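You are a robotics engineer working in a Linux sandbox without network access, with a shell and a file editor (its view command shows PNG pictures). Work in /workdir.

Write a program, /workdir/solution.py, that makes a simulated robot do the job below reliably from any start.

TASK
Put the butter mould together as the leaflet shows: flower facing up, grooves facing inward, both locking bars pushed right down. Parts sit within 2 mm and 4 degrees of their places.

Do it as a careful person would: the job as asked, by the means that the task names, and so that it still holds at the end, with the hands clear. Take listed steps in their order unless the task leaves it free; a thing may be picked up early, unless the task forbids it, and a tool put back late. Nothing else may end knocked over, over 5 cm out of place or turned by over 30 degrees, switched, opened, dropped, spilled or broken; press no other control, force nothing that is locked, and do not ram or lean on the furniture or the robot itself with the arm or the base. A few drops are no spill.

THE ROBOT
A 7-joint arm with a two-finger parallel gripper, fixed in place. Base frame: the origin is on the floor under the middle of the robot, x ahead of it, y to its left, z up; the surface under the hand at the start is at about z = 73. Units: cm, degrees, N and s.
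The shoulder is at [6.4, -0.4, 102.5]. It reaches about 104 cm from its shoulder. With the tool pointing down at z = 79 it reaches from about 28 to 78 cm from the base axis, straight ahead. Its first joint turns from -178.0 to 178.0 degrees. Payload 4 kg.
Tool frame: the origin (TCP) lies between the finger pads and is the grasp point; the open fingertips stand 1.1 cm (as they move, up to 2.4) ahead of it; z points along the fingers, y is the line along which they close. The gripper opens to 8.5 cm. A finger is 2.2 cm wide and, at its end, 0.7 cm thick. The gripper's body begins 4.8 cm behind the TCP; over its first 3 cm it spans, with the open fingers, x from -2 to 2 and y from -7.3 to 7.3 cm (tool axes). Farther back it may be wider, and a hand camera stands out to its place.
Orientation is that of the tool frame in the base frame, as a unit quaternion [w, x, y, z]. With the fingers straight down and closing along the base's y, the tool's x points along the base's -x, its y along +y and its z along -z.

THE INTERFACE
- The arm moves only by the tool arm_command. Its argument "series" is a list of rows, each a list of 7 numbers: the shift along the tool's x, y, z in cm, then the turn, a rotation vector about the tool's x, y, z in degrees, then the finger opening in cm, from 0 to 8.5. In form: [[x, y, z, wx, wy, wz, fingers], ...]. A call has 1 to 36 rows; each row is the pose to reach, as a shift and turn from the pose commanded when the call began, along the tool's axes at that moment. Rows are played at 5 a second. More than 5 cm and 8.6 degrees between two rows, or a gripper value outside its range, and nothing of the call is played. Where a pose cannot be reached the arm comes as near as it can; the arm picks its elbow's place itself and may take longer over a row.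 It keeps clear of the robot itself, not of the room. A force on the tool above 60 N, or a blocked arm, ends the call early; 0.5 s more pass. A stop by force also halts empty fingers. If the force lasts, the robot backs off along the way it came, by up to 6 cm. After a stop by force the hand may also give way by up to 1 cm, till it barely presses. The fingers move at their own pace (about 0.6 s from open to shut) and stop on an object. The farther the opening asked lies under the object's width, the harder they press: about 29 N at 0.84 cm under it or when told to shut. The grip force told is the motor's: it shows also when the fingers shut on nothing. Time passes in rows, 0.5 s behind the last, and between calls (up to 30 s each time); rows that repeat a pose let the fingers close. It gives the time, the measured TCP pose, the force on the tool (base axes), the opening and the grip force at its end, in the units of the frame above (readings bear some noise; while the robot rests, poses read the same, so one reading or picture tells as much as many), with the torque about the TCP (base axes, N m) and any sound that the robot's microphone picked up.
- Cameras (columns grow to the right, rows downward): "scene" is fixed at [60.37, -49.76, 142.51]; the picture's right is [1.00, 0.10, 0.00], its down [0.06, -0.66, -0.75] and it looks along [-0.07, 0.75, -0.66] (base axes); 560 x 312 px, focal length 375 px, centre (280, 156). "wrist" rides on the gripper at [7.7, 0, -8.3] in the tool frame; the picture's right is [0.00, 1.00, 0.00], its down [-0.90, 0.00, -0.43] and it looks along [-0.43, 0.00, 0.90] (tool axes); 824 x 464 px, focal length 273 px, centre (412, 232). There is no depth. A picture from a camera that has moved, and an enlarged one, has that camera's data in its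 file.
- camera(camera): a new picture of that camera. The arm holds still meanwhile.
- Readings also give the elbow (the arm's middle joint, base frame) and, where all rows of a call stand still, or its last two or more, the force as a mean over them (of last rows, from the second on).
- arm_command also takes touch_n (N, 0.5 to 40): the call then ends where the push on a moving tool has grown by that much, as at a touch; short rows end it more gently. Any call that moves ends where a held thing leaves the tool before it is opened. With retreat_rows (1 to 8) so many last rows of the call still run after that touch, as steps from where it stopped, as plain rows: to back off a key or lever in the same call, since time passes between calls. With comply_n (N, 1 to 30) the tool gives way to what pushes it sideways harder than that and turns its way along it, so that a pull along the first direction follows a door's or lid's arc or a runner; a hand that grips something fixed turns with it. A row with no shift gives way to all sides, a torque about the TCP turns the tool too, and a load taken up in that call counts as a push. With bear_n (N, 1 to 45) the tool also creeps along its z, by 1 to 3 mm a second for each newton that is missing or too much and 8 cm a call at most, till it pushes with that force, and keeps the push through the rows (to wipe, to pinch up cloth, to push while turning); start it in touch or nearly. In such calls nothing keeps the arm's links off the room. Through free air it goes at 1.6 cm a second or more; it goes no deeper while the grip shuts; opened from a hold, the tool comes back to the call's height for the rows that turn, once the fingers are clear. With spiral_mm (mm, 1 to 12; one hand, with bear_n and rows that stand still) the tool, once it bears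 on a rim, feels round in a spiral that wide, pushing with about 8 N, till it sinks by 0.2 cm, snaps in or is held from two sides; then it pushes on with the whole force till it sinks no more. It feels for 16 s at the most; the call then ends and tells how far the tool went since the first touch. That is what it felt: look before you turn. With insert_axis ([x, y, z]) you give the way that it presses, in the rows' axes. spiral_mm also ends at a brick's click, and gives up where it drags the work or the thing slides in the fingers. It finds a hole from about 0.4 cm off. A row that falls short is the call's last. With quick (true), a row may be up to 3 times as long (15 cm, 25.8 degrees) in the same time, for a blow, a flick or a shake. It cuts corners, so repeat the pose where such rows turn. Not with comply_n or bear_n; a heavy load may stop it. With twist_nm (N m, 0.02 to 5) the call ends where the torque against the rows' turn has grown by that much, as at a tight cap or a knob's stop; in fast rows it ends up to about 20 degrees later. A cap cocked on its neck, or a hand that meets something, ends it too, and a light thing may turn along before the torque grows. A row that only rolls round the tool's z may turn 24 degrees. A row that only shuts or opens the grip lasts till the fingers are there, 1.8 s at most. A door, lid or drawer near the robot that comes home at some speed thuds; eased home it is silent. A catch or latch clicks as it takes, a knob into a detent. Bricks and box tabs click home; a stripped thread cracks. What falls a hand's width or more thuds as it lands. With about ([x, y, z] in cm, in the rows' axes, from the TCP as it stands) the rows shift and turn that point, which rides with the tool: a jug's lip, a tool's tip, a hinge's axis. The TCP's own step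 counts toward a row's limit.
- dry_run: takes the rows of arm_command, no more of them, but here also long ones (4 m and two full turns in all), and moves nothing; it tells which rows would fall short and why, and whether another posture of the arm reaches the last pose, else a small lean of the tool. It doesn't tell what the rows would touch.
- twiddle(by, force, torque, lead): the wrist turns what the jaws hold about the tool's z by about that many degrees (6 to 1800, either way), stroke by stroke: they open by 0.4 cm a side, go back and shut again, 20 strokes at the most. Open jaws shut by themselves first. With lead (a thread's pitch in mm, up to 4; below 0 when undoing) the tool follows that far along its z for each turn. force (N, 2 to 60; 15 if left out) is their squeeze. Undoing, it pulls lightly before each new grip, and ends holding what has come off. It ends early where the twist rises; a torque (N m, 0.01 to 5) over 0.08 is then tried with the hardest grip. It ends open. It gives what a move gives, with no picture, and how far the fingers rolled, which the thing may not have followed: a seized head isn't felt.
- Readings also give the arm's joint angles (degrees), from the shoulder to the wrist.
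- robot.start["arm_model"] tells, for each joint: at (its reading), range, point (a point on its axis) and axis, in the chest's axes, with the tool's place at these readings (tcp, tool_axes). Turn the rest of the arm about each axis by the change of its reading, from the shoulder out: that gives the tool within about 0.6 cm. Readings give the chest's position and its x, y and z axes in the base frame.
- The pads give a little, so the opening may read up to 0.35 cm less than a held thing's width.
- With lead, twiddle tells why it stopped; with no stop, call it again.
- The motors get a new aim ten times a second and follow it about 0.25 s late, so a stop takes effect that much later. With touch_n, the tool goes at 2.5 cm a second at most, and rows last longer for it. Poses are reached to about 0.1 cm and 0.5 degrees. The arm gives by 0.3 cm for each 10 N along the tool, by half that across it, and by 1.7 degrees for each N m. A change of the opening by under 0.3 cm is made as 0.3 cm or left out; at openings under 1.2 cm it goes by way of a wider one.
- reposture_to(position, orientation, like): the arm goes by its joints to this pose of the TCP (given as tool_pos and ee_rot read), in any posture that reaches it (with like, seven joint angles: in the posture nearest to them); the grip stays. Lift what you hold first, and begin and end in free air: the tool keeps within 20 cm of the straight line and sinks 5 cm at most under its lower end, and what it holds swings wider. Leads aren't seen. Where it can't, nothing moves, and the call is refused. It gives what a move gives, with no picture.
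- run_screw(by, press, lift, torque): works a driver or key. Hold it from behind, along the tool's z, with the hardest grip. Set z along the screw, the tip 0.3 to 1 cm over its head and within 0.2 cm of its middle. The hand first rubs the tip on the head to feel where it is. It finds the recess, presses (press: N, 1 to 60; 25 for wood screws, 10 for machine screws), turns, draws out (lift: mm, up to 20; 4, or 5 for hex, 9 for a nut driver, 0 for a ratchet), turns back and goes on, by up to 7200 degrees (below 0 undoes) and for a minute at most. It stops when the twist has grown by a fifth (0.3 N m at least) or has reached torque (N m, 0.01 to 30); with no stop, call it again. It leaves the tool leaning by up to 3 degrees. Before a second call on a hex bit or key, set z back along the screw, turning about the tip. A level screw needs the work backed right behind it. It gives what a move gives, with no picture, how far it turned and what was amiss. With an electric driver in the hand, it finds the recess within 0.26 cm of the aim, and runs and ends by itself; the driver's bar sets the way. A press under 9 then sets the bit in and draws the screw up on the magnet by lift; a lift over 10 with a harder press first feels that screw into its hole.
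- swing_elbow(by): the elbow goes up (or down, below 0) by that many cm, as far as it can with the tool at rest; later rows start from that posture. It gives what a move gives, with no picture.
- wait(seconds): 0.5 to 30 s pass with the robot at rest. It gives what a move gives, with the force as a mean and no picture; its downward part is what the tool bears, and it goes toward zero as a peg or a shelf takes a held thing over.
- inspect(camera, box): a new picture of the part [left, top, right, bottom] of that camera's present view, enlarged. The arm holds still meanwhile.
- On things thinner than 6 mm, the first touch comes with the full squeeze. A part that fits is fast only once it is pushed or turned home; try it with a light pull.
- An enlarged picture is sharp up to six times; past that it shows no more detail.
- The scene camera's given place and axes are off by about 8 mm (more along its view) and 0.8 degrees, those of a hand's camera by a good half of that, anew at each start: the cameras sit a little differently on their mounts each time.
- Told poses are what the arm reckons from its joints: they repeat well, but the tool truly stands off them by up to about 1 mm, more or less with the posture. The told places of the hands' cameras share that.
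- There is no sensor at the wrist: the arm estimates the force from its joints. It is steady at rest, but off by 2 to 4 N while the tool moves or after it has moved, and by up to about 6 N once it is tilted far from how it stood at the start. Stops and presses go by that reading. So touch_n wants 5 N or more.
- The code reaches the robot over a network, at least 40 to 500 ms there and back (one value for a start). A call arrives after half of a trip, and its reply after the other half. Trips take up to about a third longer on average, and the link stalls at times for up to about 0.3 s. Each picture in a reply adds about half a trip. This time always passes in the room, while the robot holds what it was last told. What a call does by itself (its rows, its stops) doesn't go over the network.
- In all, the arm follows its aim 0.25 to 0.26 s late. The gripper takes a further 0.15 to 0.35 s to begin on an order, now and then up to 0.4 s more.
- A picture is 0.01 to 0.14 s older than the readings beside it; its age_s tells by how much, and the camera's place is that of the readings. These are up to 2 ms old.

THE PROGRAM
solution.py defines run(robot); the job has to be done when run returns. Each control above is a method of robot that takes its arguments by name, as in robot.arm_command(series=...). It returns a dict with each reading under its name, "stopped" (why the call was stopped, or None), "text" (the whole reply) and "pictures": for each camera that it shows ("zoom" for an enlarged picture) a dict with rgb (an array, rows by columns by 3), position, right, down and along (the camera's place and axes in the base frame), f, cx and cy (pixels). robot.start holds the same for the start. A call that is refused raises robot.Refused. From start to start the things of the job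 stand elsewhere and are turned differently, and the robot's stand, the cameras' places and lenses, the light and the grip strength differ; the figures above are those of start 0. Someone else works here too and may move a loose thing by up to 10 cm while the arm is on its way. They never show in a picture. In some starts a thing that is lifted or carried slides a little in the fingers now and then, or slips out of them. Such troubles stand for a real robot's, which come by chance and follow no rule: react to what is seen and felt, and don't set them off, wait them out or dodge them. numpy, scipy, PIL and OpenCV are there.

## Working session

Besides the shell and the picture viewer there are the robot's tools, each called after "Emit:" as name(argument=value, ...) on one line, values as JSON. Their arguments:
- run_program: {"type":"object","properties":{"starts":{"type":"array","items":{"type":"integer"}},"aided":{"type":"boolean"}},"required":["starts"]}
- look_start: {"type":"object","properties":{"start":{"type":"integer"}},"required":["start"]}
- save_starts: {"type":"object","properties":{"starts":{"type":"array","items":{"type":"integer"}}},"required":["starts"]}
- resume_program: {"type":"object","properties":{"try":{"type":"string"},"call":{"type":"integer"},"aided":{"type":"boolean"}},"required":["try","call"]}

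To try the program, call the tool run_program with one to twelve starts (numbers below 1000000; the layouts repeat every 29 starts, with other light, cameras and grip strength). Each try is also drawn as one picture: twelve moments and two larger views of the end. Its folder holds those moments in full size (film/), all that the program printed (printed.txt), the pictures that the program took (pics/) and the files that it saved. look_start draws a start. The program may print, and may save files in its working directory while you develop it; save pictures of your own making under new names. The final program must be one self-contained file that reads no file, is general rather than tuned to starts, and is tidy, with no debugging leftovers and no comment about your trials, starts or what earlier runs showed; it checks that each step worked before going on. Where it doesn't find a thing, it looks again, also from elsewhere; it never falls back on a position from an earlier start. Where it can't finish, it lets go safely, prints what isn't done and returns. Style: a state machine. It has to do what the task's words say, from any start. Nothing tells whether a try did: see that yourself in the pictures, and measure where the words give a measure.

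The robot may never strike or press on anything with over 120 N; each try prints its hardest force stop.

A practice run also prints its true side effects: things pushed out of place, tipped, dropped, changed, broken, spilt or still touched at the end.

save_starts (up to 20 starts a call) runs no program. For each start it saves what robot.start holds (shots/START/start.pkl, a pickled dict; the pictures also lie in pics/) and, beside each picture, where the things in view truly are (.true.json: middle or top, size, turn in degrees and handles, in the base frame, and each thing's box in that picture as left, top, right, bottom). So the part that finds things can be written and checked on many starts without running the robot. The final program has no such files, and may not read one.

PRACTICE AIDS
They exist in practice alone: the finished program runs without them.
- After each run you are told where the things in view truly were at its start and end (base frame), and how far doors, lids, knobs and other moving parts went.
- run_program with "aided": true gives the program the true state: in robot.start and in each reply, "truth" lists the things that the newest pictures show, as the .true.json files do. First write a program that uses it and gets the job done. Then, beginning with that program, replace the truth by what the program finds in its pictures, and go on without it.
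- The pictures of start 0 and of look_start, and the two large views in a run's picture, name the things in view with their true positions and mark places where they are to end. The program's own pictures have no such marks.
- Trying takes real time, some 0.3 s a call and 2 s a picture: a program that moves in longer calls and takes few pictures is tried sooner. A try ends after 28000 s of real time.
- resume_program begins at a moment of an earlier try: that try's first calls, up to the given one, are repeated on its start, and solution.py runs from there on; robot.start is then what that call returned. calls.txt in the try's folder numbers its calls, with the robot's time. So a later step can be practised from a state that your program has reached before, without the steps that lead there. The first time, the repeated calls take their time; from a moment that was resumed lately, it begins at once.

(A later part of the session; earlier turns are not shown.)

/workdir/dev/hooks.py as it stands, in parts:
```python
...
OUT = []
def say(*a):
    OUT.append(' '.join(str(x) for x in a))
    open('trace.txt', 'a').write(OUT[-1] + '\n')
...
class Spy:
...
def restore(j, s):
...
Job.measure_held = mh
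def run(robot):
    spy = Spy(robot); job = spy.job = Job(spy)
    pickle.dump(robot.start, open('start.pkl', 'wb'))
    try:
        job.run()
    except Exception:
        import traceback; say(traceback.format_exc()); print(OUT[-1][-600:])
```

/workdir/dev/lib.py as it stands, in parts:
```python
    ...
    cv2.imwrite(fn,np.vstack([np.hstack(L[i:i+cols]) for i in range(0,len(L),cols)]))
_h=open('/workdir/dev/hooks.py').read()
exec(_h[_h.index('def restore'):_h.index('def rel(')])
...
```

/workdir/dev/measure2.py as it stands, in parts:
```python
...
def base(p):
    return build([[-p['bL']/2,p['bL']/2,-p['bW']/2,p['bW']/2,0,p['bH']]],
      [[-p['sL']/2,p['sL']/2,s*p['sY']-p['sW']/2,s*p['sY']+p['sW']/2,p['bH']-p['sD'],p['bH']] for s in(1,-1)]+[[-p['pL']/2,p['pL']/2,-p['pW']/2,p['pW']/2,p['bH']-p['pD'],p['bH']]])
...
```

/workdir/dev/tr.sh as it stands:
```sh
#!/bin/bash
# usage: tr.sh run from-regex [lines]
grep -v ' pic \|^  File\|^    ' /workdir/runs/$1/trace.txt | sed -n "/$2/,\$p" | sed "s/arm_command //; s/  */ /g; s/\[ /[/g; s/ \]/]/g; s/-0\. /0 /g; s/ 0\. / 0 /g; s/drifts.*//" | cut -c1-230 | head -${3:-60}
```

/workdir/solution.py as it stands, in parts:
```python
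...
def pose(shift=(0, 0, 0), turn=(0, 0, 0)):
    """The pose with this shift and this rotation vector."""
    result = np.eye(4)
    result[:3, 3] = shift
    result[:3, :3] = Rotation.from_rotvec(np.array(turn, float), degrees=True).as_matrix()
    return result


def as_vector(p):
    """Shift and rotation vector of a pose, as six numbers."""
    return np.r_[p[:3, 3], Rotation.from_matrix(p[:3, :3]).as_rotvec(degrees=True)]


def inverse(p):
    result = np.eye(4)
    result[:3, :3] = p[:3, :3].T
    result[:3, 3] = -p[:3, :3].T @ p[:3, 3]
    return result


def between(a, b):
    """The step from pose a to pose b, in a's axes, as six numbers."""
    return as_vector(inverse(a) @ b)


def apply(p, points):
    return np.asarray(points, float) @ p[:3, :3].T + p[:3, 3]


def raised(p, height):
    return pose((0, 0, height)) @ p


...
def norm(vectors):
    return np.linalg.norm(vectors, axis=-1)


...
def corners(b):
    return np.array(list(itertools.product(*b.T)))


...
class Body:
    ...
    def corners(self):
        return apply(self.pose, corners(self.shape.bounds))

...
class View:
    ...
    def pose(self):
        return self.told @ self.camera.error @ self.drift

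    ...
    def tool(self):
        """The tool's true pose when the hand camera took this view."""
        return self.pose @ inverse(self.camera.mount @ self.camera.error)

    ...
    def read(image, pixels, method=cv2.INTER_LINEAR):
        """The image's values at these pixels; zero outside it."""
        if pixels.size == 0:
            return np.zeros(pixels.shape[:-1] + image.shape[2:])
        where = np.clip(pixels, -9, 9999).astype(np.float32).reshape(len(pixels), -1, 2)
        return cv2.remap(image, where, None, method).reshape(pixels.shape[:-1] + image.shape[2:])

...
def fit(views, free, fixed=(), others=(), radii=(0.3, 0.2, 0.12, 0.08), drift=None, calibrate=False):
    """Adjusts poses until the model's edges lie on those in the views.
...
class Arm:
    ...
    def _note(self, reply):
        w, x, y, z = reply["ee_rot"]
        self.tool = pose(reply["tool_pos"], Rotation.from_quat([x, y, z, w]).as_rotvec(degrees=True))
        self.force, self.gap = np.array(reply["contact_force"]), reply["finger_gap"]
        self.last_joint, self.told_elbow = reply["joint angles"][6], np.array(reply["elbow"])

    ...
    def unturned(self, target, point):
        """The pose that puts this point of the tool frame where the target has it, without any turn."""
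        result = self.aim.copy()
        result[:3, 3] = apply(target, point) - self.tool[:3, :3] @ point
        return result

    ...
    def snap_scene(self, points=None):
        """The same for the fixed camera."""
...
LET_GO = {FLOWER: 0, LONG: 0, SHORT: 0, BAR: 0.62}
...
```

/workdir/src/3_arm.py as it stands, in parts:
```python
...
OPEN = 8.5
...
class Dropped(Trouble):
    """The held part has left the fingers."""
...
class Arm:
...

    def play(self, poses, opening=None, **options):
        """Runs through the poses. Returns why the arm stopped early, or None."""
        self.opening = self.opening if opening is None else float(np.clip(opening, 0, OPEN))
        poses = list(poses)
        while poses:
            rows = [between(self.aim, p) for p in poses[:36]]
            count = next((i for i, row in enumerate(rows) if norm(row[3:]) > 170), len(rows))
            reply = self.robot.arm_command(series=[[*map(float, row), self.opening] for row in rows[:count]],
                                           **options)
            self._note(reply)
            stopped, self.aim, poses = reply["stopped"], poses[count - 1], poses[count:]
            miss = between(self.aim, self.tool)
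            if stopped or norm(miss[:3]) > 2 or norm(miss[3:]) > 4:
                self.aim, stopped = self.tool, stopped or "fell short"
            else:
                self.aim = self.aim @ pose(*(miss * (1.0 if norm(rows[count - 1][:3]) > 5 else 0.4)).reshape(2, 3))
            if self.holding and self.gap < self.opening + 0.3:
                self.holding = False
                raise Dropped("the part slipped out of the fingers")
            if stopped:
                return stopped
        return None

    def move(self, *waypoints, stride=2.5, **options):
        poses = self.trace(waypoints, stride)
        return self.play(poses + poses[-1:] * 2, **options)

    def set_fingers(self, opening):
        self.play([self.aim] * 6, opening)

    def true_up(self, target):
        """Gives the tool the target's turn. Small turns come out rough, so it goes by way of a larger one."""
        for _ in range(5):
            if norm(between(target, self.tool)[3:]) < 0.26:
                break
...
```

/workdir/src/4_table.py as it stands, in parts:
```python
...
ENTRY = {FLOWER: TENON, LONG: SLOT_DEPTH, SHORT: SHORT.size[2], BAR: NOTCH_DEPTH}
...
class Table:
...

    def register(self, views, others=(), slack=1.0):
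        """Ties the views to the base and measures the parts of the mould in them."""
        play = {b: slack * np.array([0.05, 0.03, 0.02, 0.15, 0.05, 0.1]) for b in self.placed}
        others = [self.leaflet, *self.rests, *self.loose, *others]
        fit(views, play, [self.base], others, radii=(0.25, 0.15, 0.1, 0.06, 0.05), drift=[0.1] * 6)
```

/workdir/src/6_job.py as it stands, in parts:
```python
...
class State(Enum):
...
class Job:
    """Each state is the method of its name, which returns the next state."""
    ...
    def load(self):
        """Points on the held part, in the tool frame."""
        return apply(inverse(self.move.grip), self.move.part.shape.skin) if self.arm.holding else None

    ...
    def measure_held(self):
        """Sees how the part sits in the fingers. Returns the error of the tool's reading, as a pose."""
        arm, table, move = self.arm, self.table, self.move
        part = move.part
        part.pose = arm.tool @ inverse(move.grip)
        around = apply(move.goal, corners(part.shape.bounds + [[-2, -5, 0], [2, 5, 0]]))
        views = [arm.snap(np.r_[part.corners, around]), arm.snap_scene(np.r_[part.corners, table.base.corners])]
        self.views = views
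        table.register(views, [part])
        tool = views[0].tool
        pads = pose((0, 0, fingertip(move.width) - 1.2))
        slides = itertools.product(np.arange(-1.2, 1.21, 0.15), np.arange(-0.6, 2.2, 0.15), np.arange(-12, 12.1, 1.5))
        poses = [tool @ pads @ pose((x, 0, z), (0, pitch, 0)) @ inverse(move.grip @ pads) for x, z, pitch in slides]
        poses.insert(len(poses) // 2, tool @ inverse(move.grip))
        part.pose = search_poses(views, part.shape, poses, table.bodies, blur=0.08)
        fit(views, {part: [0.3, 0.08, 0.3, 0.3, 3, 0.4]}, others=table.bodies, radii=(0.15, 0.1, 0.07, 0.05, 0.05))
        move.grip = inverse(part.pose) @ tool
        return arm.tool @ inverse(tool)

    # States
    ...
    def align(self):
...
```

View /workdir/dev/a.png

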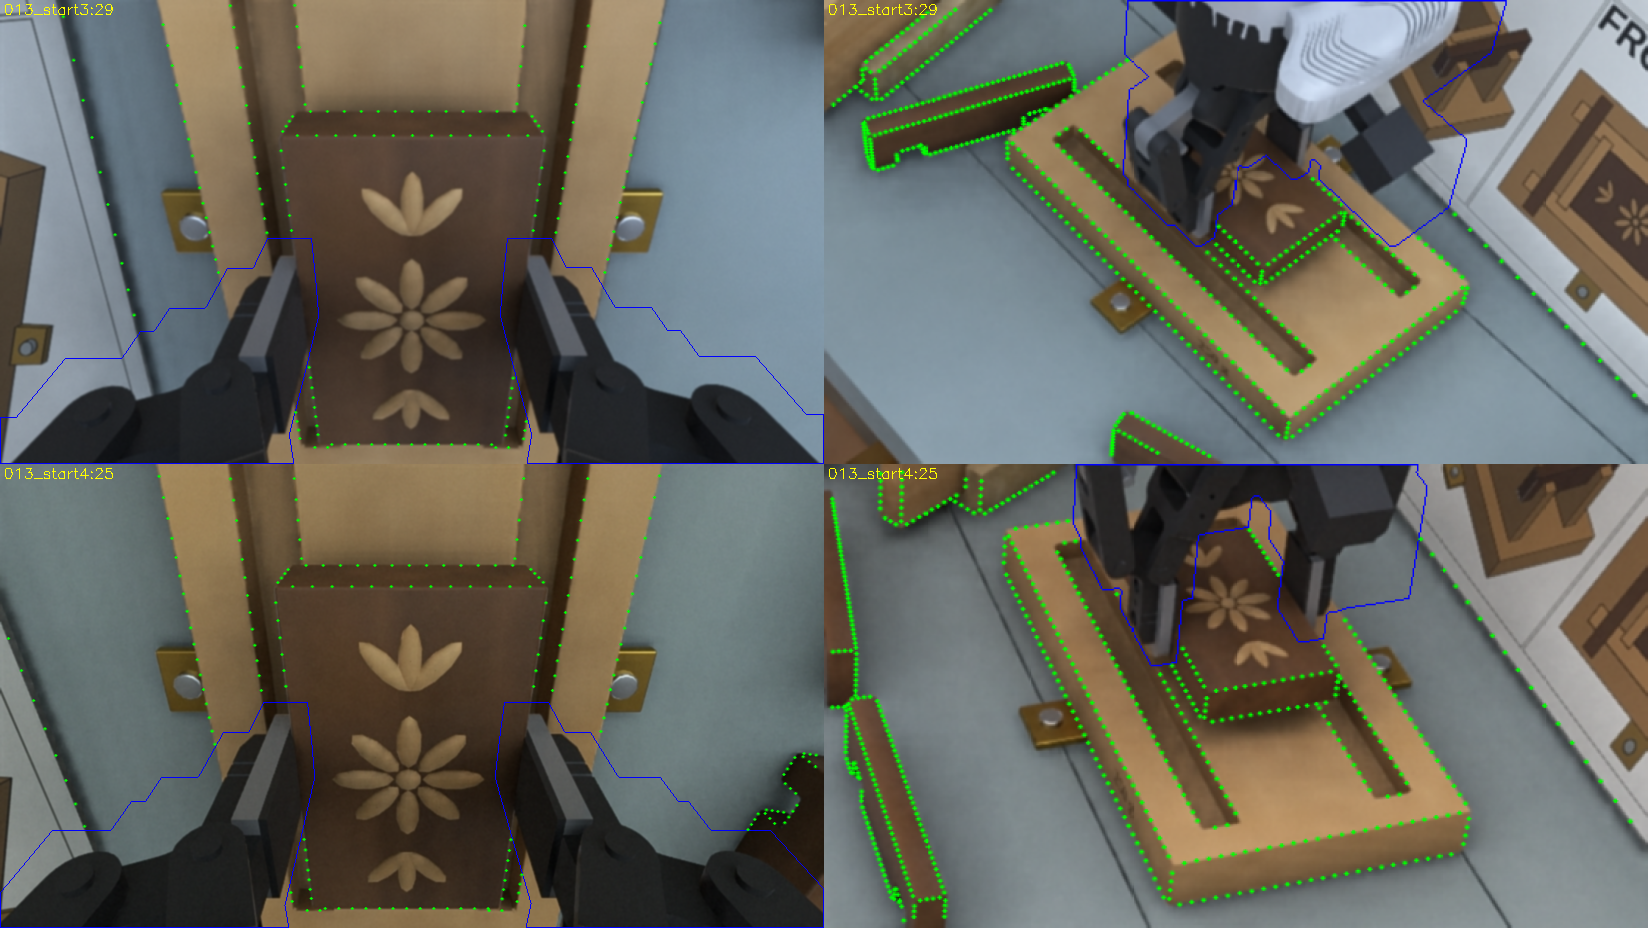

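```bash
cd /workdir; python - <<'E'
s=open('src/6_job.py').read()
s=s.replace('''        around = apply(move.goal, corners(part.shape.bounds + [[-2, -5, 0], [2, 5, 0]]))
        views = [arm.snap(np.r_[part.corners, around]), arm.snap_scene(np.r_[part.corners, table.base.corners])]
''','''        around = np.r_[part.corners, table.base.corners]
        views = [arm.snap(around), arm.snap_scene(around)]
''')
s=s.replace('''        fit(views, {part: [0.3, 0.08, 0.3, 0.3, 3, 0.4]}, others=table.bodies, radii=(0.15, 0.1, 0.07, 0.05, 0.05))
        move.grip = inverse(part.pose) @ tool
        return arm.tool @ inverse(tool)
''','''        table.register(views, {part: [0.3, 0.08, 0.3, 0.3, 3, 0.4]}, radii=(0.15, 0.1, 0.07, 0.05, 0.05))
        move.grip = inverse(part.pose) @ views[0].tool
        return arm.tool @ inverse(views[0].tool)
''')
s=s.replace("table.register(views, [part])","table.register(views, others=[part], radii=(0.25, 0.15, 0.1))")
open('src/6_job.py','w').write(s)
s=open('src/4_table.py').read()
a=s.index('    def register(')
s=s[:a]+'''    def register(self, views, free=None, others=(), slack=1.0, radii=(0.25, 0.15, 0.1, 0.06, 0.05)):
        """Ties the views to the base, and measures the parts of the mould and the free bodies in them."""
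        play = {b: slack * np.array([0.05, 0.03, 0.02, 0.15, 0.05, 0.1]) for b in self.placed}
        others = [self.leaflet, *self.rests, *self.loose, *others]
        fit(views, {**play, **(free or {})}, [self.base], others, radii, drift=[0.1] * 6)
'''
open('src/4_table.py','w').write(s)
s=open('dev/hooks.py').read()
a=s.index('def run(robot):')
s=s[:a]+'''RESUME = None
def experiment(job):
    job.run()
def run(robot):
    import glob
    spy = Spy(robot)
    if RESUME:
        folder = glob.glob('/workdir/runs/' + RESUME[0] + '*')[0]
        spy.start = pickle.load(open(folder + '/start.pkl', 'rb'))
    job = spy.job = Job(spy)
    pickle.dump(spy.start, open('start.pkl', 'wb'))
    if RESUME:
        snap = pickle.load(open(glob.glob(f'{folder}/s{RESUME[1]}*.pkl')[0], 'rb'))
        restore(job, snap); spy.n = int(RESUME[1][:3])
        job.arm._note(spy.wait(seconds=0.5)); job.first = State[snap['state'].upper()]; job.misses = 0
    try:
        experiment(job)
    except Exception:
        import traceback; say(traceback.format_exc()); print(OUT[-1][-300:])
'''
open('dev/hooks.py','w').write(s)
E
cat > dev/x_tol.py <<'E'
def experiment(job):
    arm, move = job.arm, job.move
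    shape = move.part.shape
    job.align()
    res = []
    for axis in (0, 1):
        for d in (0, -0.06, 0.06, -0.12, 0.12, -0.2, 0.2):
            job.align()
            off = pose(move.goal[:3, axis] * d)
            seat = arm.unturned(off @ job.seat, inverse(move.grip)[:3, 3])
            arm.move(raised(seat, ENTRY[shape] + 0.3))
            low = max(LET_GO[shape] - 0.1, ENTRY[shape] - 1.2)
            arm.move(raised(seat, low), stride=0.25, touch_n=6)
            h1 = arm.tool[2, 3] - seat[2, 3]; e1 = between(job.seat @ inverse(move.grip), arm.tool @ inverse(move.grip))[:2]
            arm.move(raised(seat, low - 0.2), stride=0.25, touch_n=15)
            h2 = arm.tool[2, 3] - seat[2, 3]; e2 = between(job.seat @ inverse(move.grip), arm.tool @ inverse(move.grip))[:2]
            print('xy'[axis], d, round(h1, 2), e1, round(h2, 2), e2, arm.force)
            arm.move(raised(seat, ENTRY[shape] + 0.6), stride=0.5)
E
ls runs/013_start3/s0*; ls runs/013_start27/s*insert*; (cat src/*.py dev/hooks.py; echo "RESUME=('013_start3','030_insert')"; cat dev/x_tol.py) > solution.py
```

```text
runs/013_start3/s000_calibrate.pkl
runs/013_start3/s000_orient.pkl
runs/013_start3/s014_approach.pkl
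runs/013_start3/s014_choose.pkl
runs/013_start3/s016_grasp.pkl
runs/013_start3/s019_carry.pkl
runs/013_start3/s020_align.pkl
runs/013_start3/s026_insert.pkl
runs/013_start3/s028_align.pkl
runs/013_start3/s030_insert.pkl
runs/013_start3/s032_align.pkl
runs/013_start3/s034_insert.pkl
runs/013_start3/s036_align.pkl
runs/013_start3/s041_insert.pkl
runs/013_start3/s043_align.pkl
runs/013_start3/s046_insert.pkl
runs/013_start27/s026_insert.pkl
runs/013_start27/s043_insert.pkl
runs/013_start27/s063_insert.pkl
runs/013_start27/s080_insert.pkl
runs/013_start27/s101_insert.pkl
runs/013_start27/s120_insert.pkl
runs/013_start27/s139_insert.pkl
```

Emit:
resume_program(try="013_start3", call=30, aided=true)

```text
start 3: the program ran to its end; ended at 205 s after 105 calls; force stops 0; side effects: bm stamp is still touched; picture: runs/014_start3/film.png
truly, at the start (base frame, cm): carved flower block middle [62.9, 6.7, 74.1], turned -18.0 degrees; long grooved board middle [28.1, 50.1, 77.4], turned -127.0 degrees; short end board middle [68.3, 18.8, 76.9], turned -51.0 degrees; dark locking bar middle [36.7, 40.0, 74.5], turned 116.0 degrees; long grooved board middle [33.0, 46.6, 77.4], turned 53.0 degrees; short end board middle [72.1, 14.2, 76.9], turned -51.0 degrees; dark locking bar middle [51.0, 19.5, 74.5], turned -116.0 degrees; slotted side rest middle [30.6, 48.4, 74.2], turned -37.0 degrees
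truly, at the end (base frame, cm): carved flower block middle [50.6, 35.0, 75.7], turned -45.0 degrees; long grooved board middle [28.1, 50.1, 77.4], turned -127.0 degrees; short end board middle [68.3, 18.8, 76.9], turned -51.0 degrees; dark locking bar middle [36.7, 40.0, 74.5], turned 116.0 degrees; long grooved board middle [33.0, 46.6, 77.4], turned 53.0 degrees; short end board middle [72.1, 14.2, 76.9], turned -51.0 degrees; dark locking bar middle [51.0, 19.5, 74.5], turned -116.0 degrees; leaflet middle [66.1, 47.1, 86.3], turned -49.0 degrees; slotted side rest middle [30.6, 48.4, 74.2], turned -37.0 degrees; slotted end rest middle [70.2, 16.5, 74.2], turned -51.0 degrees; silver cone disc middle [79.5, 0.7, 76.0], turned -45.0 degrees; gold cone disc middle [85.7, 6.8, 76.0], turned -45.0 degrees
x 0 0.02 [-0.05 -0.03] 0.01 [-0.06 -0.03] [-0.1 -1.4  6.9]
x -0.06 0.02 [-0.07 -0.04] 0.01 [-0.07 -0.05] [-1.7 -1.   7. ]
x 0.06 0.07 [ 0.01 -0.  ] 0.06 [ 0.   -0.01] [-0.7 -1.3  8.1]
x -0.12 0.45 [-0.06 -0.04] 0.44 [-0.05 -0.04] [-4.1  0.1 12. ]
x 0.12 0.41 [ 0.04 -0.05] -0.01 [ 0.03 -0.03] [ 0.8 -2.   5.4]
x -0.2 0.42 [-0.09  0.02] 0.38 [-0.05 -0.01] [-4.5 -2.  11.3]
x 0.2 -0.05 [ 0.08 -0.04] -0.05 [ 0.08 -0.08] [ 2.2 -1.8  5.6]
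y 0 0.03 [-0.03 -0.02] 0.03 [-0.02 -0.03] [ 0.8 -1.   6.7]
y -0.06 0.44 [ 0.01 -0.02] 0.44 [ 0.01 -0.02] [-3.9 -5.  11.7]
y 0.06 -0.03 [ 0.01 -0.03] -0.03 [ 0.02 -0.03] [1.6 1.  4.6]
y -0.12 0.48 [ 0.02 -0.05] 0.48 [ 0.01 -0.04] [0.4 0.8 0.6]
y 0.12 -0.02 [ 0.01 -0.04] -0.06 [-0.   -0.03] [1.4 0.8 6.3]
y -0.2 0.45 [-0.02 -0.09] 0.48 [-0.   -0.11] [0.1 0.  0.6]
up
    self.play([target @ pose(turn=(0.6, 0.6, 0.6))] * 2 + [target] * 3)
    ~~~~~~~~~^^^^^^^^^^^^^^^^^^^^^^^^^^^^^^^^^^^^^^^^^^^^^^^^^^^^^^^^^^
  File "solution.py", line 676, in play
    raise Dropped("the part slipped out of the fingers")
<run_path>.Dropped: the part slipped out of the fingers
```

```bash
cd /workdir; dev/tr.sh 014_start3 '#9[0-9]' 70 | grep -v ALIGN | cut -c1-170
```

```text
 #90 n=4 [0 0.01 0.25 0 0 0. 4.3] {'touch_n': 15} -> [50.69, 34.96, 77.59] F [0.8, -1.0, 6.7] gap 5.48 t 144.9 
 #91 n=5 [-0.05 -0.01 -1.37 0 0 0. 4.3] -> [50.59, 34.96, 78.55] F [0.4, -1.1, -1.9] gap 5.48 t 146.6 
 held change [0.02 0 0. 0.03 -0.13 -0.04] in tool [-0.16 0.06 2.97] y-axis [0.14 57.3 -0.45] sup [0.95, 0.98] 
 off seat [0.07 0.06 0.97 -0.08 0.08 0.09]
 #94 n=3 [0.04 -0.09 0.19 0 0 0. 4.3] -> [50.67, 35.03, 78.32] F [0.7, -1.6, -0.6] gap 5.48 t 149.2 
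 #95 n=6 [0.05 0.01 0.93 0 0 0. 4.3] {'touch_n': 6} -> [50.69, 34.98, 78.02] F [1.1, -1.9, -0.5] gap 5.48 t 150.8 stopped in row 4: the force on the tool changed by as mu
 #96 n=5 [0.03 -0.03 0.74 -0.01 0 0.01 4.3] {'touch_n': 15} -> [50.69, 34.98, 78.02] F [-3.9, -5.0, 11.7] gap 5.48 t 152.6 
 #97 n=5 [-0.03 -0.03 -1.2 0 0 0. 4.3] -> [50.71, 35.05, 78.44] F [2.2, 0.2, -1.5] gap 5.48 t 154.3 
 held change [0.04 -0.06 -0.06 -0.03 -0.48 -0.21] in tool [-0.2 0.01 3.03] y-axis [-0.06 57.3 -0.41] sup [0.88, 0.99] 
 #100 n=4 [0.03 0.13 -0.18 -0.09 0.44 -0.13 4.3] -> [50.7, 34.94, 78.62] F [1.8, 0.2, -1.6] gap 5.48 t 157.1 
 held change [-0.03 0.01 0.02 -0.05 0.38 -0.03] in tool [-0.17 0.02 3.01] y-axis [-0.09 57.3 -0.36] sup [0.98, 0.98] 
 #103 n=5 [-0.01 0.01 -0.06 -0.06 -0.53 -0.08 4.3] -> [50.72, 34.91, 78.7] F [1.0, -0.1, -1.2] gap 5.48 t 160.2 
 #104 n=5 [-0.02 0.02 -0.04 -0.04 0.01 -0.12 4.3] -> [50.65, 34.94, 78.72] F [0.5, -0.5, -1.0] gap 5.48 t 161.9 
 off seat [0.03 -0.02 1.12 -0.1 -0.03 0.2]
 #105 n=3 [0.02 0.07 0.27 0 0 0 4.3] -> [50.64, 34.82, 78.44] F [1.3, -0.4, -0.5] gap 5.48 t 163.2 
 #106 n=6 [0.01 0.01 0.98 0 0.05 0.05 4.3] {'touch_n': 6} -> [50.66, 34.93, 77.57] F [2.5, -0.1, 0.8] gap 5.48 t 165.1 
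 #107 n=3 [0.01 0.03 0.23 -0.08 -0.02 -0.05 4.3] {'touch_n': 15} -> [50.67, 34.93, 77.57] F [1.6, 1.0, 4.6] gap 5.48 t 166.5 
 #108 n=5 [-0.04 0.02 -1.39 -0.05 0.07 -0.01 4.3] -> [50.57, 34.83, 78.66] F [0.6, -0.4, -2.2] gap 5.48 t 168.2 
 held change [-0.03 0.04 0.05 0.06 0.18 0.22] in tool [-0.15 0.06 2.96] y-axis [0.12 57.3 -0.43] sup [0.96, 0.97] 
 #111 n=5 [0. -0.13 0.01 -0.05 -0.13 0.26 4.3] -> [50.65, 34.93, 78.69] F [0.9, -0.8, -2.1] gap 5.48 t 171.2 
 off seat [0.01 0.03 1.15 -0.08 0.12 -0.18]
 #112 n=3 [0.01 -0.13 0.28 0 0 0. 4.3] -> [50.7, 35.03, 78.38] F [0.9, 0.6, 0.0] gap 5.48 t 172.5 
 #113 n=6 [0.05 -0.01 0.98 -0.02 -0.03 -0.04 4.3] {'touch_n': 6} -> [50.72, 34.98, 78.02] F [0.8, 0.3, 0.4] gap 5.48 t 174.0 stopped in row 4: the force on the tool chang
 #114 n=6 [0.03 -0.06 0.78 0.08 0.25 -0.11 4.3] {'touch_n': 15} -> [50.72, 34.99, 78.02] F [0.4, 0.8, 0.6] gap 5.48 t 175.9 stopped in row 6: the force on the tool change
 #115 n=4 [-0.02 -0.07 -0.72 0.25 0.05 0.04 4.3] -> [50.84, 35.08, 78.71] F [0.7, 1.3, -1.0] gap 5.48 t 177.5 
 held change [0.05 -0.05 -0.06 0 -0.36 -0.07] in tool [-0.2 0.01 3.02] y-axis [0.05 57.3 -0.43] sup [0.94, 1.0] 
 #118 n=5 [0.03 0.21 -0.12 -0.02 0.27 -0.02 4.3] -> [50.67, 34.91, 78.85] F [0.3, 0.9, -1.0] gap 5.48 t 180.5 
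 #119 n=5 [0.01 0.01 0 -0.12 -0.06 0 4.3] -> [50.64, 34.89, 78.81] F [1.2, 0.4, -0.6] gap 5.48 t 182.2 
 off seat [0.03 0.01 1.17 -0.11 -0.03 -0.15]
 #120 n=3 [0.02 0.12 0.28 0 0 0 4.3] -> [50.59, 34.78, 78.59] F [0.4, 0.3, 0.1] gap 5.48 t 183.6 
 #121 n=7 [0.03 0.01 1.02 -0.03 0.01 -0.03 4.3] {'touch_n': 6} -> [50.68, 34.89, 77.62] F [2.5, 1.9, 0.3] gap 5.48 t 185.7 
 #122 n=3 [0.01 0.06 0.23 -0.17 0.02 0.03 4.3] {'touch_n': 15} -> [50.7, 34.89, 77.58] F [1.4, 0.8, 6.3] gap 5.48 t 187.1 
 #123 n=5 [-0.04 0.05 -1.41 -0.01 0.05 0.03 4.3] -> [50.51, 34.68, 78.69] F [1.4, -0.3, -1.5] gap 5.48 t 188.8 
 held change [-0.04 0.05 0.05 0.02 0.16 0.04] in tool [-0.17 0.06 2.97] y-axis [0.09 57.3 -0.45] sup [0.96, 0.99] 
 #126 n=5 [-0.04 -0.21 0.04 0.26 -0.14 0 4.3] -> [50.7, 34.84, 78.69] F [-0.4, -0.4, -0.5] gap 5.48 t 191.8 
 off seat [-0.07 0.04 1.14 0.23 0.06 -0.1]
 #127 n=3 [-0.02 -0.22 0.28 0 0 0. 4.3] -> [50.76, 35.03, 78.4] F [-0.5, -0.1, -0.4] gap 5.48 t 193.1 
 #128 n=6 [0.04 -0.02 0.98 0.05 -0.01 -0.03 4.3] {'touch_n': 6} -> [50.76, 34.98, 78.0] F [-0.5, -0.3, 0.2] gap 5.48 t 194.7 stopped in row 4: the force on the tool chang
 #129 n=6 [0.01 -0.1 0.75 0.14 -0.04 -0.06 4.3] {'touch_n': 15} -> [50.76, 35.0, 78.03] F [0.1, 0.0, 0.6] gap 5.48 t 196.6 stopped in row 6: the force on the tool changed
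 #130 n=4 [-0.02 -0.1 -0.72 0.14 -0.04 -0.06 4.3] -> [50.85, 35.07, 78.69] F [1.0, -0.1, -2.4] gap 5.48 t 198.1 
 held change [0.04 -0.05 -0.05 -0.01 -0.33 -0.05] in tool [-0.2 0.01 3.03] y-axis [0.05 57.3 -0.44] sup [0.92, 1.0] 
 #133 n=5 [0. 0.26 -0.11 0.04 0.31 -0.09 4.3] -> [50.67, 34.85, 78.81] F [1.7, 0.4, -1.6] gap 5.48 t 201.1 
 #134 n=5 [-0.01 0 -0.01 -0.15 0 -0.05 4.3] -> [50.66, 34.88, 78.8] F [0.4, 0.4, -1.2] gap 5.48 t 202.8 
 #135 n=5 [0 0 -0.01 -0.07 0.07 0.16 4.3] -> [50.58, 34.72, 79.06] F [-0.2, -0.4, 0.1] gap 4.32 t 205.0 stopped in row 5: the held thing left the tool; the commande 
Traceback (most recent call last):
<run_path>.Dropped: the part slipped out of the fingers
```

```bash
cd /workdir; python - <<'E'
s=open('src/3_arm.py').read()
a=s.index('    def play(self');b=s.index('    def move(self')
s=s[:a]+'''    def play(self, poses, opening=None, **options):
        """Runs through the poses. Returns why the arm stopped early, or None."""
        self.opening = self.opening if opening is None else float(np.clip(opening, 0, OPEN))
        poses = list(poses)
        while poses:
            rows = [between(self.aim, p) for p in poses[:36]]
            count = next((i for i, row in enumerate(rows) if norm(row[3:]) > 170), len(rows))
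            series = [[*map(float, row), self.opening] for row in rows[:count]]
            reply = self.robot.arm_command(series=series, **options)
            self._note(reply)
            stopped = self._follow(poses[:count], reply["stopped"], in_touch=bool(options))
            if self.holding and self.gap < self.opening + 0.3:
                self.holding = False
                raise Dropped("it slipped out of the fingers")
            if stopped:
                return stopped
            poses = poses[count:]
        return None

    def _follow(self, poses, stopped, in_touch):
        """Keeps the aim at the pose that the robot takes as commanded, from which the next rows count."""
        miss = between(poses[-1], self.tool)
        if stopped and "row's line" in stopped:
            path = [np.linspace(a, b, 20) for a, b in zip([self.aim, *poses], poses)]
            self.aim = min(np.concatenate(path), key=lambda p: norm(p[:3, 3] - self.tool[:3, 3]))
            self.aim = pose(*as_vector(self.aim).reshape(2, 3))
        elif stopped or norm(miss[:3]) > 2 or norm(miss[3:]) > 4:
            self.aim, stopped = self.tool, stopped or "fell short"
        else:
            share = 0 if in_touch else 1 if norm(miss[:3]) > 0.12 else 0.4
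            self.aim = poses[-1] @ pose(*(share * miss).reshape(2, 3))
        return stopped

'''+s[b:]
open('src/3_arm.py','w').write(s)
E
cat > dev/x_tol.py <<'E'
def experiment(job):
    arm, move = job.arm, job.move
    shape = move.part.shape
    job.align()
    for d in OFFS:
      for mode in MODES:
        job.align()
        off = pose(move.goal[:3, :2] @ d)
        seat = arm.unturned(off @ job.seat, inverse(move.grip)[:3, 3])
        arm.move(raised(seat, ENTRY[shape] + 0.3))
        low = max(LET_GO[shape] - 0.1, ENTRY[shape] - 1.0)
        arm.move(raised(seat, low), stride=0.25, touch_n=6)
        h1 = arm.tool[2, 3] - seat[2, 3]; e1 = between(job.seat @ inverse(move.grip), arm.tool @ inverse(move.grip))[:2]
        t = ''
        if h1 > low + 0.25:
            if mode == 's':
                r = job.robot.arm_command(series=[[0] * 6 + [arm.opening]], bear_n=10, spiral_mm=2.5, insert_axis=(arm.tool[:3, :3].T @ [0, 0, -1]).tolist())
                arm._note(r); arm.aim = arm.tool; t = r['text'].split('\n')[-1][:150]
            else:
                z0 = arm.aim[2, 3] - seat[2, 3]
                P = [pose((r * np.cos(a), r * np.sin(a), z)) @ seat for a, r, z in zip(np.arange(24) * np.pi / 4, np.linspace(0.1, 0.24, 24), np.linspace(z0 - 0.1, z0 - 0.3, 24))]
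                t = arm.play(P + [raised(seat, z0 - 0.3)] * 2, touch_n=18) or ''
                arm.move(raised(seat, low), stride=0.25, touch_n=8)
        h2 = arm.tool[2, 3] - seat[2, 3]; e2 = between(job.seat @ inverse(move.grip), arm.tool @ inverse(move.grip))[:2]
        print(d, mode, round(h1, 2), e1, '->', round(h2, 2), e2, arm.force, t[:150])
        arm.move(raised(seat, ENTRY[shape] + 0.6), stride=0.5)
E
(cat src/*.py dev/hooks.py; echo "RESUME=('013_start27','026_insert');MODES='sw';OFFS=[(-.2,0),(.2,0),(0,-.2),(0,.2)]"; cat dev/x_tol.py) > solution.py
```

```text
(no output)
```

Emit:
resume_program(try="013_start27", call=26, aided=true)

```text
start 27: the program ran to its end; ended at 191 s after 65 calls; force stops 0; side effects: bm stamp is still touched; picture: runs/015_start27/film.png
truly, at the start (base frame, cm): carved flower block middle [75.6, 6.5, 74.1], turned -26.0 degrees; long grooved board middle [40.6, 42.0, 77.4], turned -131.0 degrees; short end board middle [77.1, 17.5, 76.9], turned -18.0 degrees; dark locking bar middle [63.3, 14.1, 74.5], turned 84.0 degrees; long grooved board middle [45.1, 38.1, 77.4], turned 49.0 degrees; short end board middle [82.7, 15.7, 76.9], turned -18.0 degrees; dark locking bar middle [57.0, 10.1, 74.5], turned 35.0 degrees; slotted side rest middle [42.8, 40.1, 74.2], turned -41.0 degrees
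truly, at the end (base frame, cm): carved flower block middle [64.5, 27.8, 76.9], turned -45.0 degrees; long grooved board middle [40.6, 42.0, 77.4], turned -131.0 degrees; short end board middle [77.1, 17.5, 76.9], turned -18.0 degrees; dark locking bar middle [63.3, 14.1, 74.5], turned 84.0 degrees; long grooved board middle [45.1, 38.1, 77.4], turned 49.0 degrees; short end board middle [82.7, 15.7, 76.9], turned -18.0 degrees; dark locking bar middle [57.0, 10.1, 74.5], turned 35.0 degrees; slotted end rest middle [79.9, 16.6, 74.2], turned -18.0 degrees; leaflet middle [78.3, 44.9, 86.3], turned -45.0 degrees; slotted side rest middle [42.8, 40.1, 74.2], turned -41.0 degrees; silver cone disc middle [93.7, -6.4, 76.0], turned -45.0 degrees
(-0.2, 0) s 0.45 [-0.07 -0.04] -> -0.02 [-0.03  0.02] [-0.4  1.   1.5] stopped in row 1: it sank and bears again, or is held from two sides; the commanded pose is now the measured one
(-0.2, 0) w 0.52 [-0.2  -0.02] -> 0.14 [ 0.05 -0.02] [-1.5  1.8  3.4] 
(0.2, 0) s 0.41 [ 0.04 -0.02] -> -0.43 [ 0.01 -0.03] [-1.7  0.3  8. ] chest axes: [[1.0, 0.0, 0.0002], [0.0, 1.0, 0.0001], [-0.0002, -0.0001, 1.0]]
(0.2, 0) w 0.47 [ 0.1  -0.04] -> 0.02 [ 0.03 -0.02] [ 2.1 -2.4  2.7] 
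(0, -0.2) s 0.49 [ 0.01 -0.14] -> -0.06 [ 0.05 -0.02] [0.1 0.  2.9] stopped in row 1: it sank and bears again, or is held from two sides; the commanded pose is now the measured one
(0, -0.2) w 0.57 [-0.04 -0.24] -> 0.37 [-0.07 -0.05] [-5.1 -2.3  8.4] 
(0, 0.2) s -0.03 [0.03 0.02] -> -0.03 [0.03 0.02] [2.6 2.9 3.6] 
(0, 0.2) w 0.5 [-0.01  0.12] -> -0.0 [0.04 0.04] [2.4 3.6 4.7]
```

```bash
cd /workdir; ls; wc -l src/*.py dev/*; cat src/1_geometry.py
```

```text
dev
pics
runs
shots
solution.py
src
start0
     239 src/1_geometry.py
     301 src/2_vision.py
     201 src/3_arm.py
     180 src/4_table.py
     104 src/5_plan.py
     204 src/6_job.py
    7804 dev/a.png
   12156 dev/b.png
      35 dev/basic.py
       1 dev/build.sh
      19 dev/collect.py
      91 dev/hooks.py
      39 dev/lib.py
      87 dev/measure.py
      92 dev/measure2.py
       7 dev/mont.py
   10339 dev/sc0.png
   11236 dev/sc1.png
    7028 dev/sc2.png
      16 dev/sheet.py
       8 dev/showlog.py
      18 dev/sum.py
      16 dev/t_find.py
       9 dev/t_held.py
      13 dev/t_leaf.py
      31 dev/t_leaf2.py
       8 dev/t_scene.py
       6 dev/t_show.py
       7 dev/t_truth.py
       3 dev/tr.sh
   10498 dev/wr0.png
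   10560 dev/wr1.png
    7158 dev/wr2.png
      26 dev/x_tol.py
   78540 total
import itertools
from dataclasses import dataclass
from enum import Enum, auto
from functools import lru_cache

import cv2
import numpy as np
from scipy.spatial import cKDTree
from scipy.spatial.transform import Rotation

# ----------------------------------------------------------------------------
# Poses: 4 x 4 matrices, in cm and degrees
# ----------------------------------------------------------------------------


def pose(shift=(0, 0, 0), turn=(0, 0, 0)):
    """The pose with this shift and this rotation vector."""
    result = np.eye(4)
    result[:3, 3] = shift
    result[:3, :3] = Rotation.from_rotvec(np.array(turn, float), degrees=True).as_matrix()
    return result


def as_vector(p):
    """Shift and rotation vector of a pose, as six numbers."""
    return np.r_[p[:3, 3], Rotation.from_matrix(p[:3, :3]).as_rotvec(degrees=True)]


def inverse(p):
    result = np.eye(4)
    result[:3, :3] = p[:3, :3].T
    result[:3, 3] = -p[:3, :3].T @ p[:3, 3]
    return result


def between(a, b):
    """The step from pose a to pose b, in a's axes, as six numbers."""
    return as_vector(inverse(a) @ b)


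def apply(p, points):
    return np.asarray(points, float) @ p[:3, :3].T + p[:3, 3]


def raised(p, height):
    return pose((0, 0, height)) @ p


def bearing(vector):
    return np.degrees(np.arctan2(vector[1], vector[0]))


def wrap(angle):
    return (angle + 180) % 360 - 180


def norm(vectors):
    return np.linalg.norm(vectors, axis=-1)


def ramp(value, low, high):
    """0 at low, 1 at high and linear in between."""
    return np.clip((value - low) / (high - low), 0, 1)


# ----------------------------------------------------------------------------
# Shapes: x is along a part, y across it (the way the fingers close), z is up
# ----------------------------------------------------------------------------


def box(length, width, bottom, top, x=0.0, y=0.0):
    return np.array([[x - length / 2, y - width / 2, bottom], [x + length / 2, y + width / 2, top]])


def corners(b):
    return np.array(list(itertools.product(*b.T)))


def box_skin(b, step):
    """Points all over a box's surface."""
    axes = [np.linspace(lo, hi, int(np.ceil((hi - lo) / step)) + 1) for lo, hi in b.T]
    points = np.stack(np.meshgrid(*axes, indexing="ij"), -1).reshape(-1, 3)
    return points[(np.isclose(points, b[0]) | np.isclose(points, b[1])).any(1)]


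def box_distance(points, b):
    """Distance of points from a box; negative inside."""
    outside = np.maximum(b[0] - points, points - b[1])
    return norm(np.maximum(outside, 0)) + np.minimum(outside.max(-1), 0)


def pierced(points, eye, boxes):
    """Which of the lines from the points to the eye pass through one of the boxes."""
    ray = (eye - points + 1e-9)[:, None]
    a = (boxes[:, 0] + 0.015 - points[:, None]) / ray
    b = (boxes[:, 1] - 0.015 - points[:, None]) / ray
    enter, leave = np.minimum(a, b).max(-1), np.maximum(a, b).min(-1)
    return ((leave > enter) & (leave > 0) & (enter < 1)).any(1)


class Shape:
    """Solid boxes less cut boxes, with points along its outer edges and on its faces.

    Annexes are boxes that the hand keeps clear of, but that are not looked for in pictures.
    """

    def __init__(self, name, solids, cuts=(), annexes=(), tone="light", bevel=0.12, step=0.4):
        self.name, self.tone, self.bevel, self.step = name, tone, bevel, step
        self.solids, self.bulk = np.array(solids), list(solids) + list(annexes)
        self.bounds = np.array([self.solids[:, 0].min(0), self.solids[:, 1].max(0)])
        self.centre = self.bounds.mean(0)
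        self.size = self.bounds[1] - self.bounds[0]
        every = np.array(list(solids) + list(cuts))
        grid = [np.unique(every[:, :, axis].round(5)) for axis in range(3)]
        middles = np.stack(np.meshgrid(*[(g[1:] + g[:-1]) / 2 for g in grid], indexing="ij"), -1)
        filled = np.zeros(middles.shape[:3], bool)
        for i, b in enumerate(every):
            filled[box_distance(middles, b) < 0] = i < len(solids)
        self.cells = np.array([[[grid[a][i[a] + k] for a in range(3)] for k in (0, 1)]
                               for i in np.argwhere(filled)])
        self._sample_edges(grid, np.pad(filled, 1).astype(int))
        self._sample_faces()
        self.skin = np.concatenate([box_skin(b, 2 * step) for b in self.solids])

    def _sample_edges(self, grid, filled):
        samples = []
        for a in range(3):
            b, c = (a + 1) % 3, (a + 2) % 3
            cells = filled.transpose(a, b, c)[1:-1]
            for j, k in itertools.product(range(len(grid[b])), range(len(grid[c]))):
                start = 0
                for around, run in itertools.groupby(cells[:, j:j + 2, k:k + 2].tolist()):
                    end, around = start + len(list(run)), np.array(around)
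                    low, high, start = grid[a][start], grid[a][end], end
                    if around.sum() != 1:
                        continue
                    normals = np.zeros((2, 3))
                    normals[0, b] = around[0].sum() - around[1].sum()
                    normals[1, c] = around[:, 0].sum() - around[:, 1].sum()
                    count, label = max(1, int((high - low) / self.step)), len(samples)
                    for along in np.linspace(low, high, count + 2)[1:-1]:
                        point = np.roll([along, grid[b][j], grid[c][k]], a)
                        samples.append((point, np.eye(3)[a], normals, label))
        self.points, self.tangents, self.normals, self.labels = map(np.array, zip(*samples))

    def _sample_faces(self):
        points, normals = [], []
        for cell, axis, side in itertools.product(self.cells, range(3), (0, 1)):
            lines = [np.linspace(lo, hi, int((hi - lo) / (2 * self.step)) + 3)[1:-1] for lo, hi in cell.T]
            lines[axis] = [cell[side, axis]]
            normal = np.eye(3)[axis] * (2 * side - 1)
            face = np.array(list(itertools.product(*lines)))
            if box_distance(face[0] + 0.01 * normal, self.cells.transpose(1, 0, 2)).min() > 0:
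                points.append(face)
                normals.append(np.tile(normal, (len(face), 1)))
        self.face_points, self.face_normals = np.concatenate(points), np.concatenate(normals)


BASE_TOP, SLOT_DEPTH, SLOT_Y, TENON = 2.2, 1.0, 3.5, 0.6
BOARD_HEIGHT, GROOVE_X, NOTCH_X, NOTCH_DEPTH, REST_FLOOR = 7.2, 5.46, 7.39, 1.0, 0.8
SIDES = (-1, 1)

BASE = Shape("base", [box(21.2, 12, 0, BASE_TOP)],
             [box(18.08, 1.48, BASE_TOP - SLOT_DEPTH, BASE_TOP, y=s * SLOT_Y) for s in SIDES]
             + [box(6.08, 3.08, BASE_TOP - 0.8, BASE_TOP)],
             [box(2.2, 2.2, 0, 0.8, y=s * 7.1) for s in SIDES], step=0.5)
FLOWER = Shape("flower block", [box(9.8, 5.5, TENON, 2.2), box(6, 3, 0, TENON)], tone="dark")
LONG = Shape("long board", [box(17.95, 1.4, 0, BOARD_HEIGHT)],
             [box(1.08, 0.5, 0, BOARD_HEIGHT, x=s * GROOVE_X, y=0.45) for s in SIDES]
             + [box(1.28, 1.4, BOARD_HEIGHT - NOTCH_DEPTH, BOARD_HEIGHT, x=s * NOTCH_X) for s in SIDES])
SHORT = Shape("end board", [box(6.5, 1.0, 0, 6.2)], step=0.3)
BAR = Shape("locking bar", [box(11.2, 1.2, 0, 3)],
            [box(1.48, 1.2, 0, NOTCH_DEPTH, x=s * SLOT_Y) for s in SIDES], tone="dark", step=0.3)
LONG_REST = Shape("rest", [box(10, 9.6, 0, 2.4)], [box(10, 1.56, REST_FLOOR, 2.4, y=s * 3) for s in SIDES])
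SHORT_REST = Shape("rest", [box(4.8, 9.5, 0, 2.4)], [box(4.8, 1.16, REST_FLOOR, 2.4, y=s * 3) for s in SIDES])
LEAFLET = Shape("leaflet", [box(42, 0.3, 0.5, 30.5)], annexes=[box(42, 6, 0.5, 28, y=3)],
                tone="any", bevel=0, step=1.2)
LEAFLET_LEAN = 30


class Body:
    """A shape at a pose in the room."""

    def __init__(self, shape, where):
        self.shape, self.pose = shape, where

    @property
    def centre(self):
        return apply(self.pose, self.shape.centre)

    @property
    def corners(self):
        return apply(self.pose, corners(self.shape.bounds))

    @property
    def skin(self):
        return apply(self.pose, self.shape.skin)

    def distance(self, points):
        local = apply(inverse(self.pose), points)
        return np.min([box_distance(local, b) for b in self.shape.bulk], axis=0)

    def hides(self, points, eye):
        to_local = inverse(self.pose)
        points, eye = apply(to_local, points), apply(to_local, eye)
        hidden = pierced(points, eye, self.shape.bounds[None])
        hidden[hidden] = pierced(points[hidden], eye, self.shape.cells)
        return hidden


def fingertip(gap):
    """How far the fingertips stand ahead of the TCP; they swing forward as they shut."""
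    return np.sqrt(5.75 ** 2 - (gap / 2 - 0.57) ** 2) - 3.3


def finger_boxes(gap):
    """Pads, knuckles and links of both fingers, in the tool frame; the pads come first."""
    tip, inner = fingertip(gap), gap / 2
    pieces = [(1.1, inner, inner + 0.8, tip - 3.75, tip),
              (1.1, inner + 0.7, inner + 1.4, tip - 3.75, tip - 1.3),
              (1.4, inner + 0.1, inner + 2.2, tip - 5.2, tip - 3.75),
              (1.4, inner + 1.0, inner + 3.2, tip - 5.9, tip - 4.4),
              (2.0, min(inner, 0.7), inner + 1.5, -7.8, tip - 4.6 if gap < 3.5 else -4.8),
              (2.0, inner, inner + 1.5, -7.8, tip - 3.8),
              (1.4, 3.0, max(6.3, inner + 3.2), -9.5, tip - 5.6)]
    return np.array([box(2 * half, high - low, back, front, y=side * (low + high) / 2)
                     for half, low, high, back, front in pieces for side in SIDES])


HAND_BOXES = np.array([box(4, 8.6, -8.5, -6.2), box(8, 8.6, -15, -8.3), box(9.4, 9.4, -36, -14),
                       box(4.4, 3.2, -11.8, -7.3, x=8.3), box(5, 9.4, -19, -13.5, x=6),
                       box(2.6, 4.4, -14.5, -8.8, x=-4.9)])
HAND_SKIN = np.concatenate([box_skin(b, 1.5) for b in HAND_BOXES])


@lru_cache(maxsize=None)
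def hand_skin(gap, pads=True):
    """Points all over the hand, in the tool frame."""
    return np.concatenate([box_skin(b, 0.8) for b in finger_boxes(gap)[0 if pads else 4:]] + [HAND_SKIN])
```

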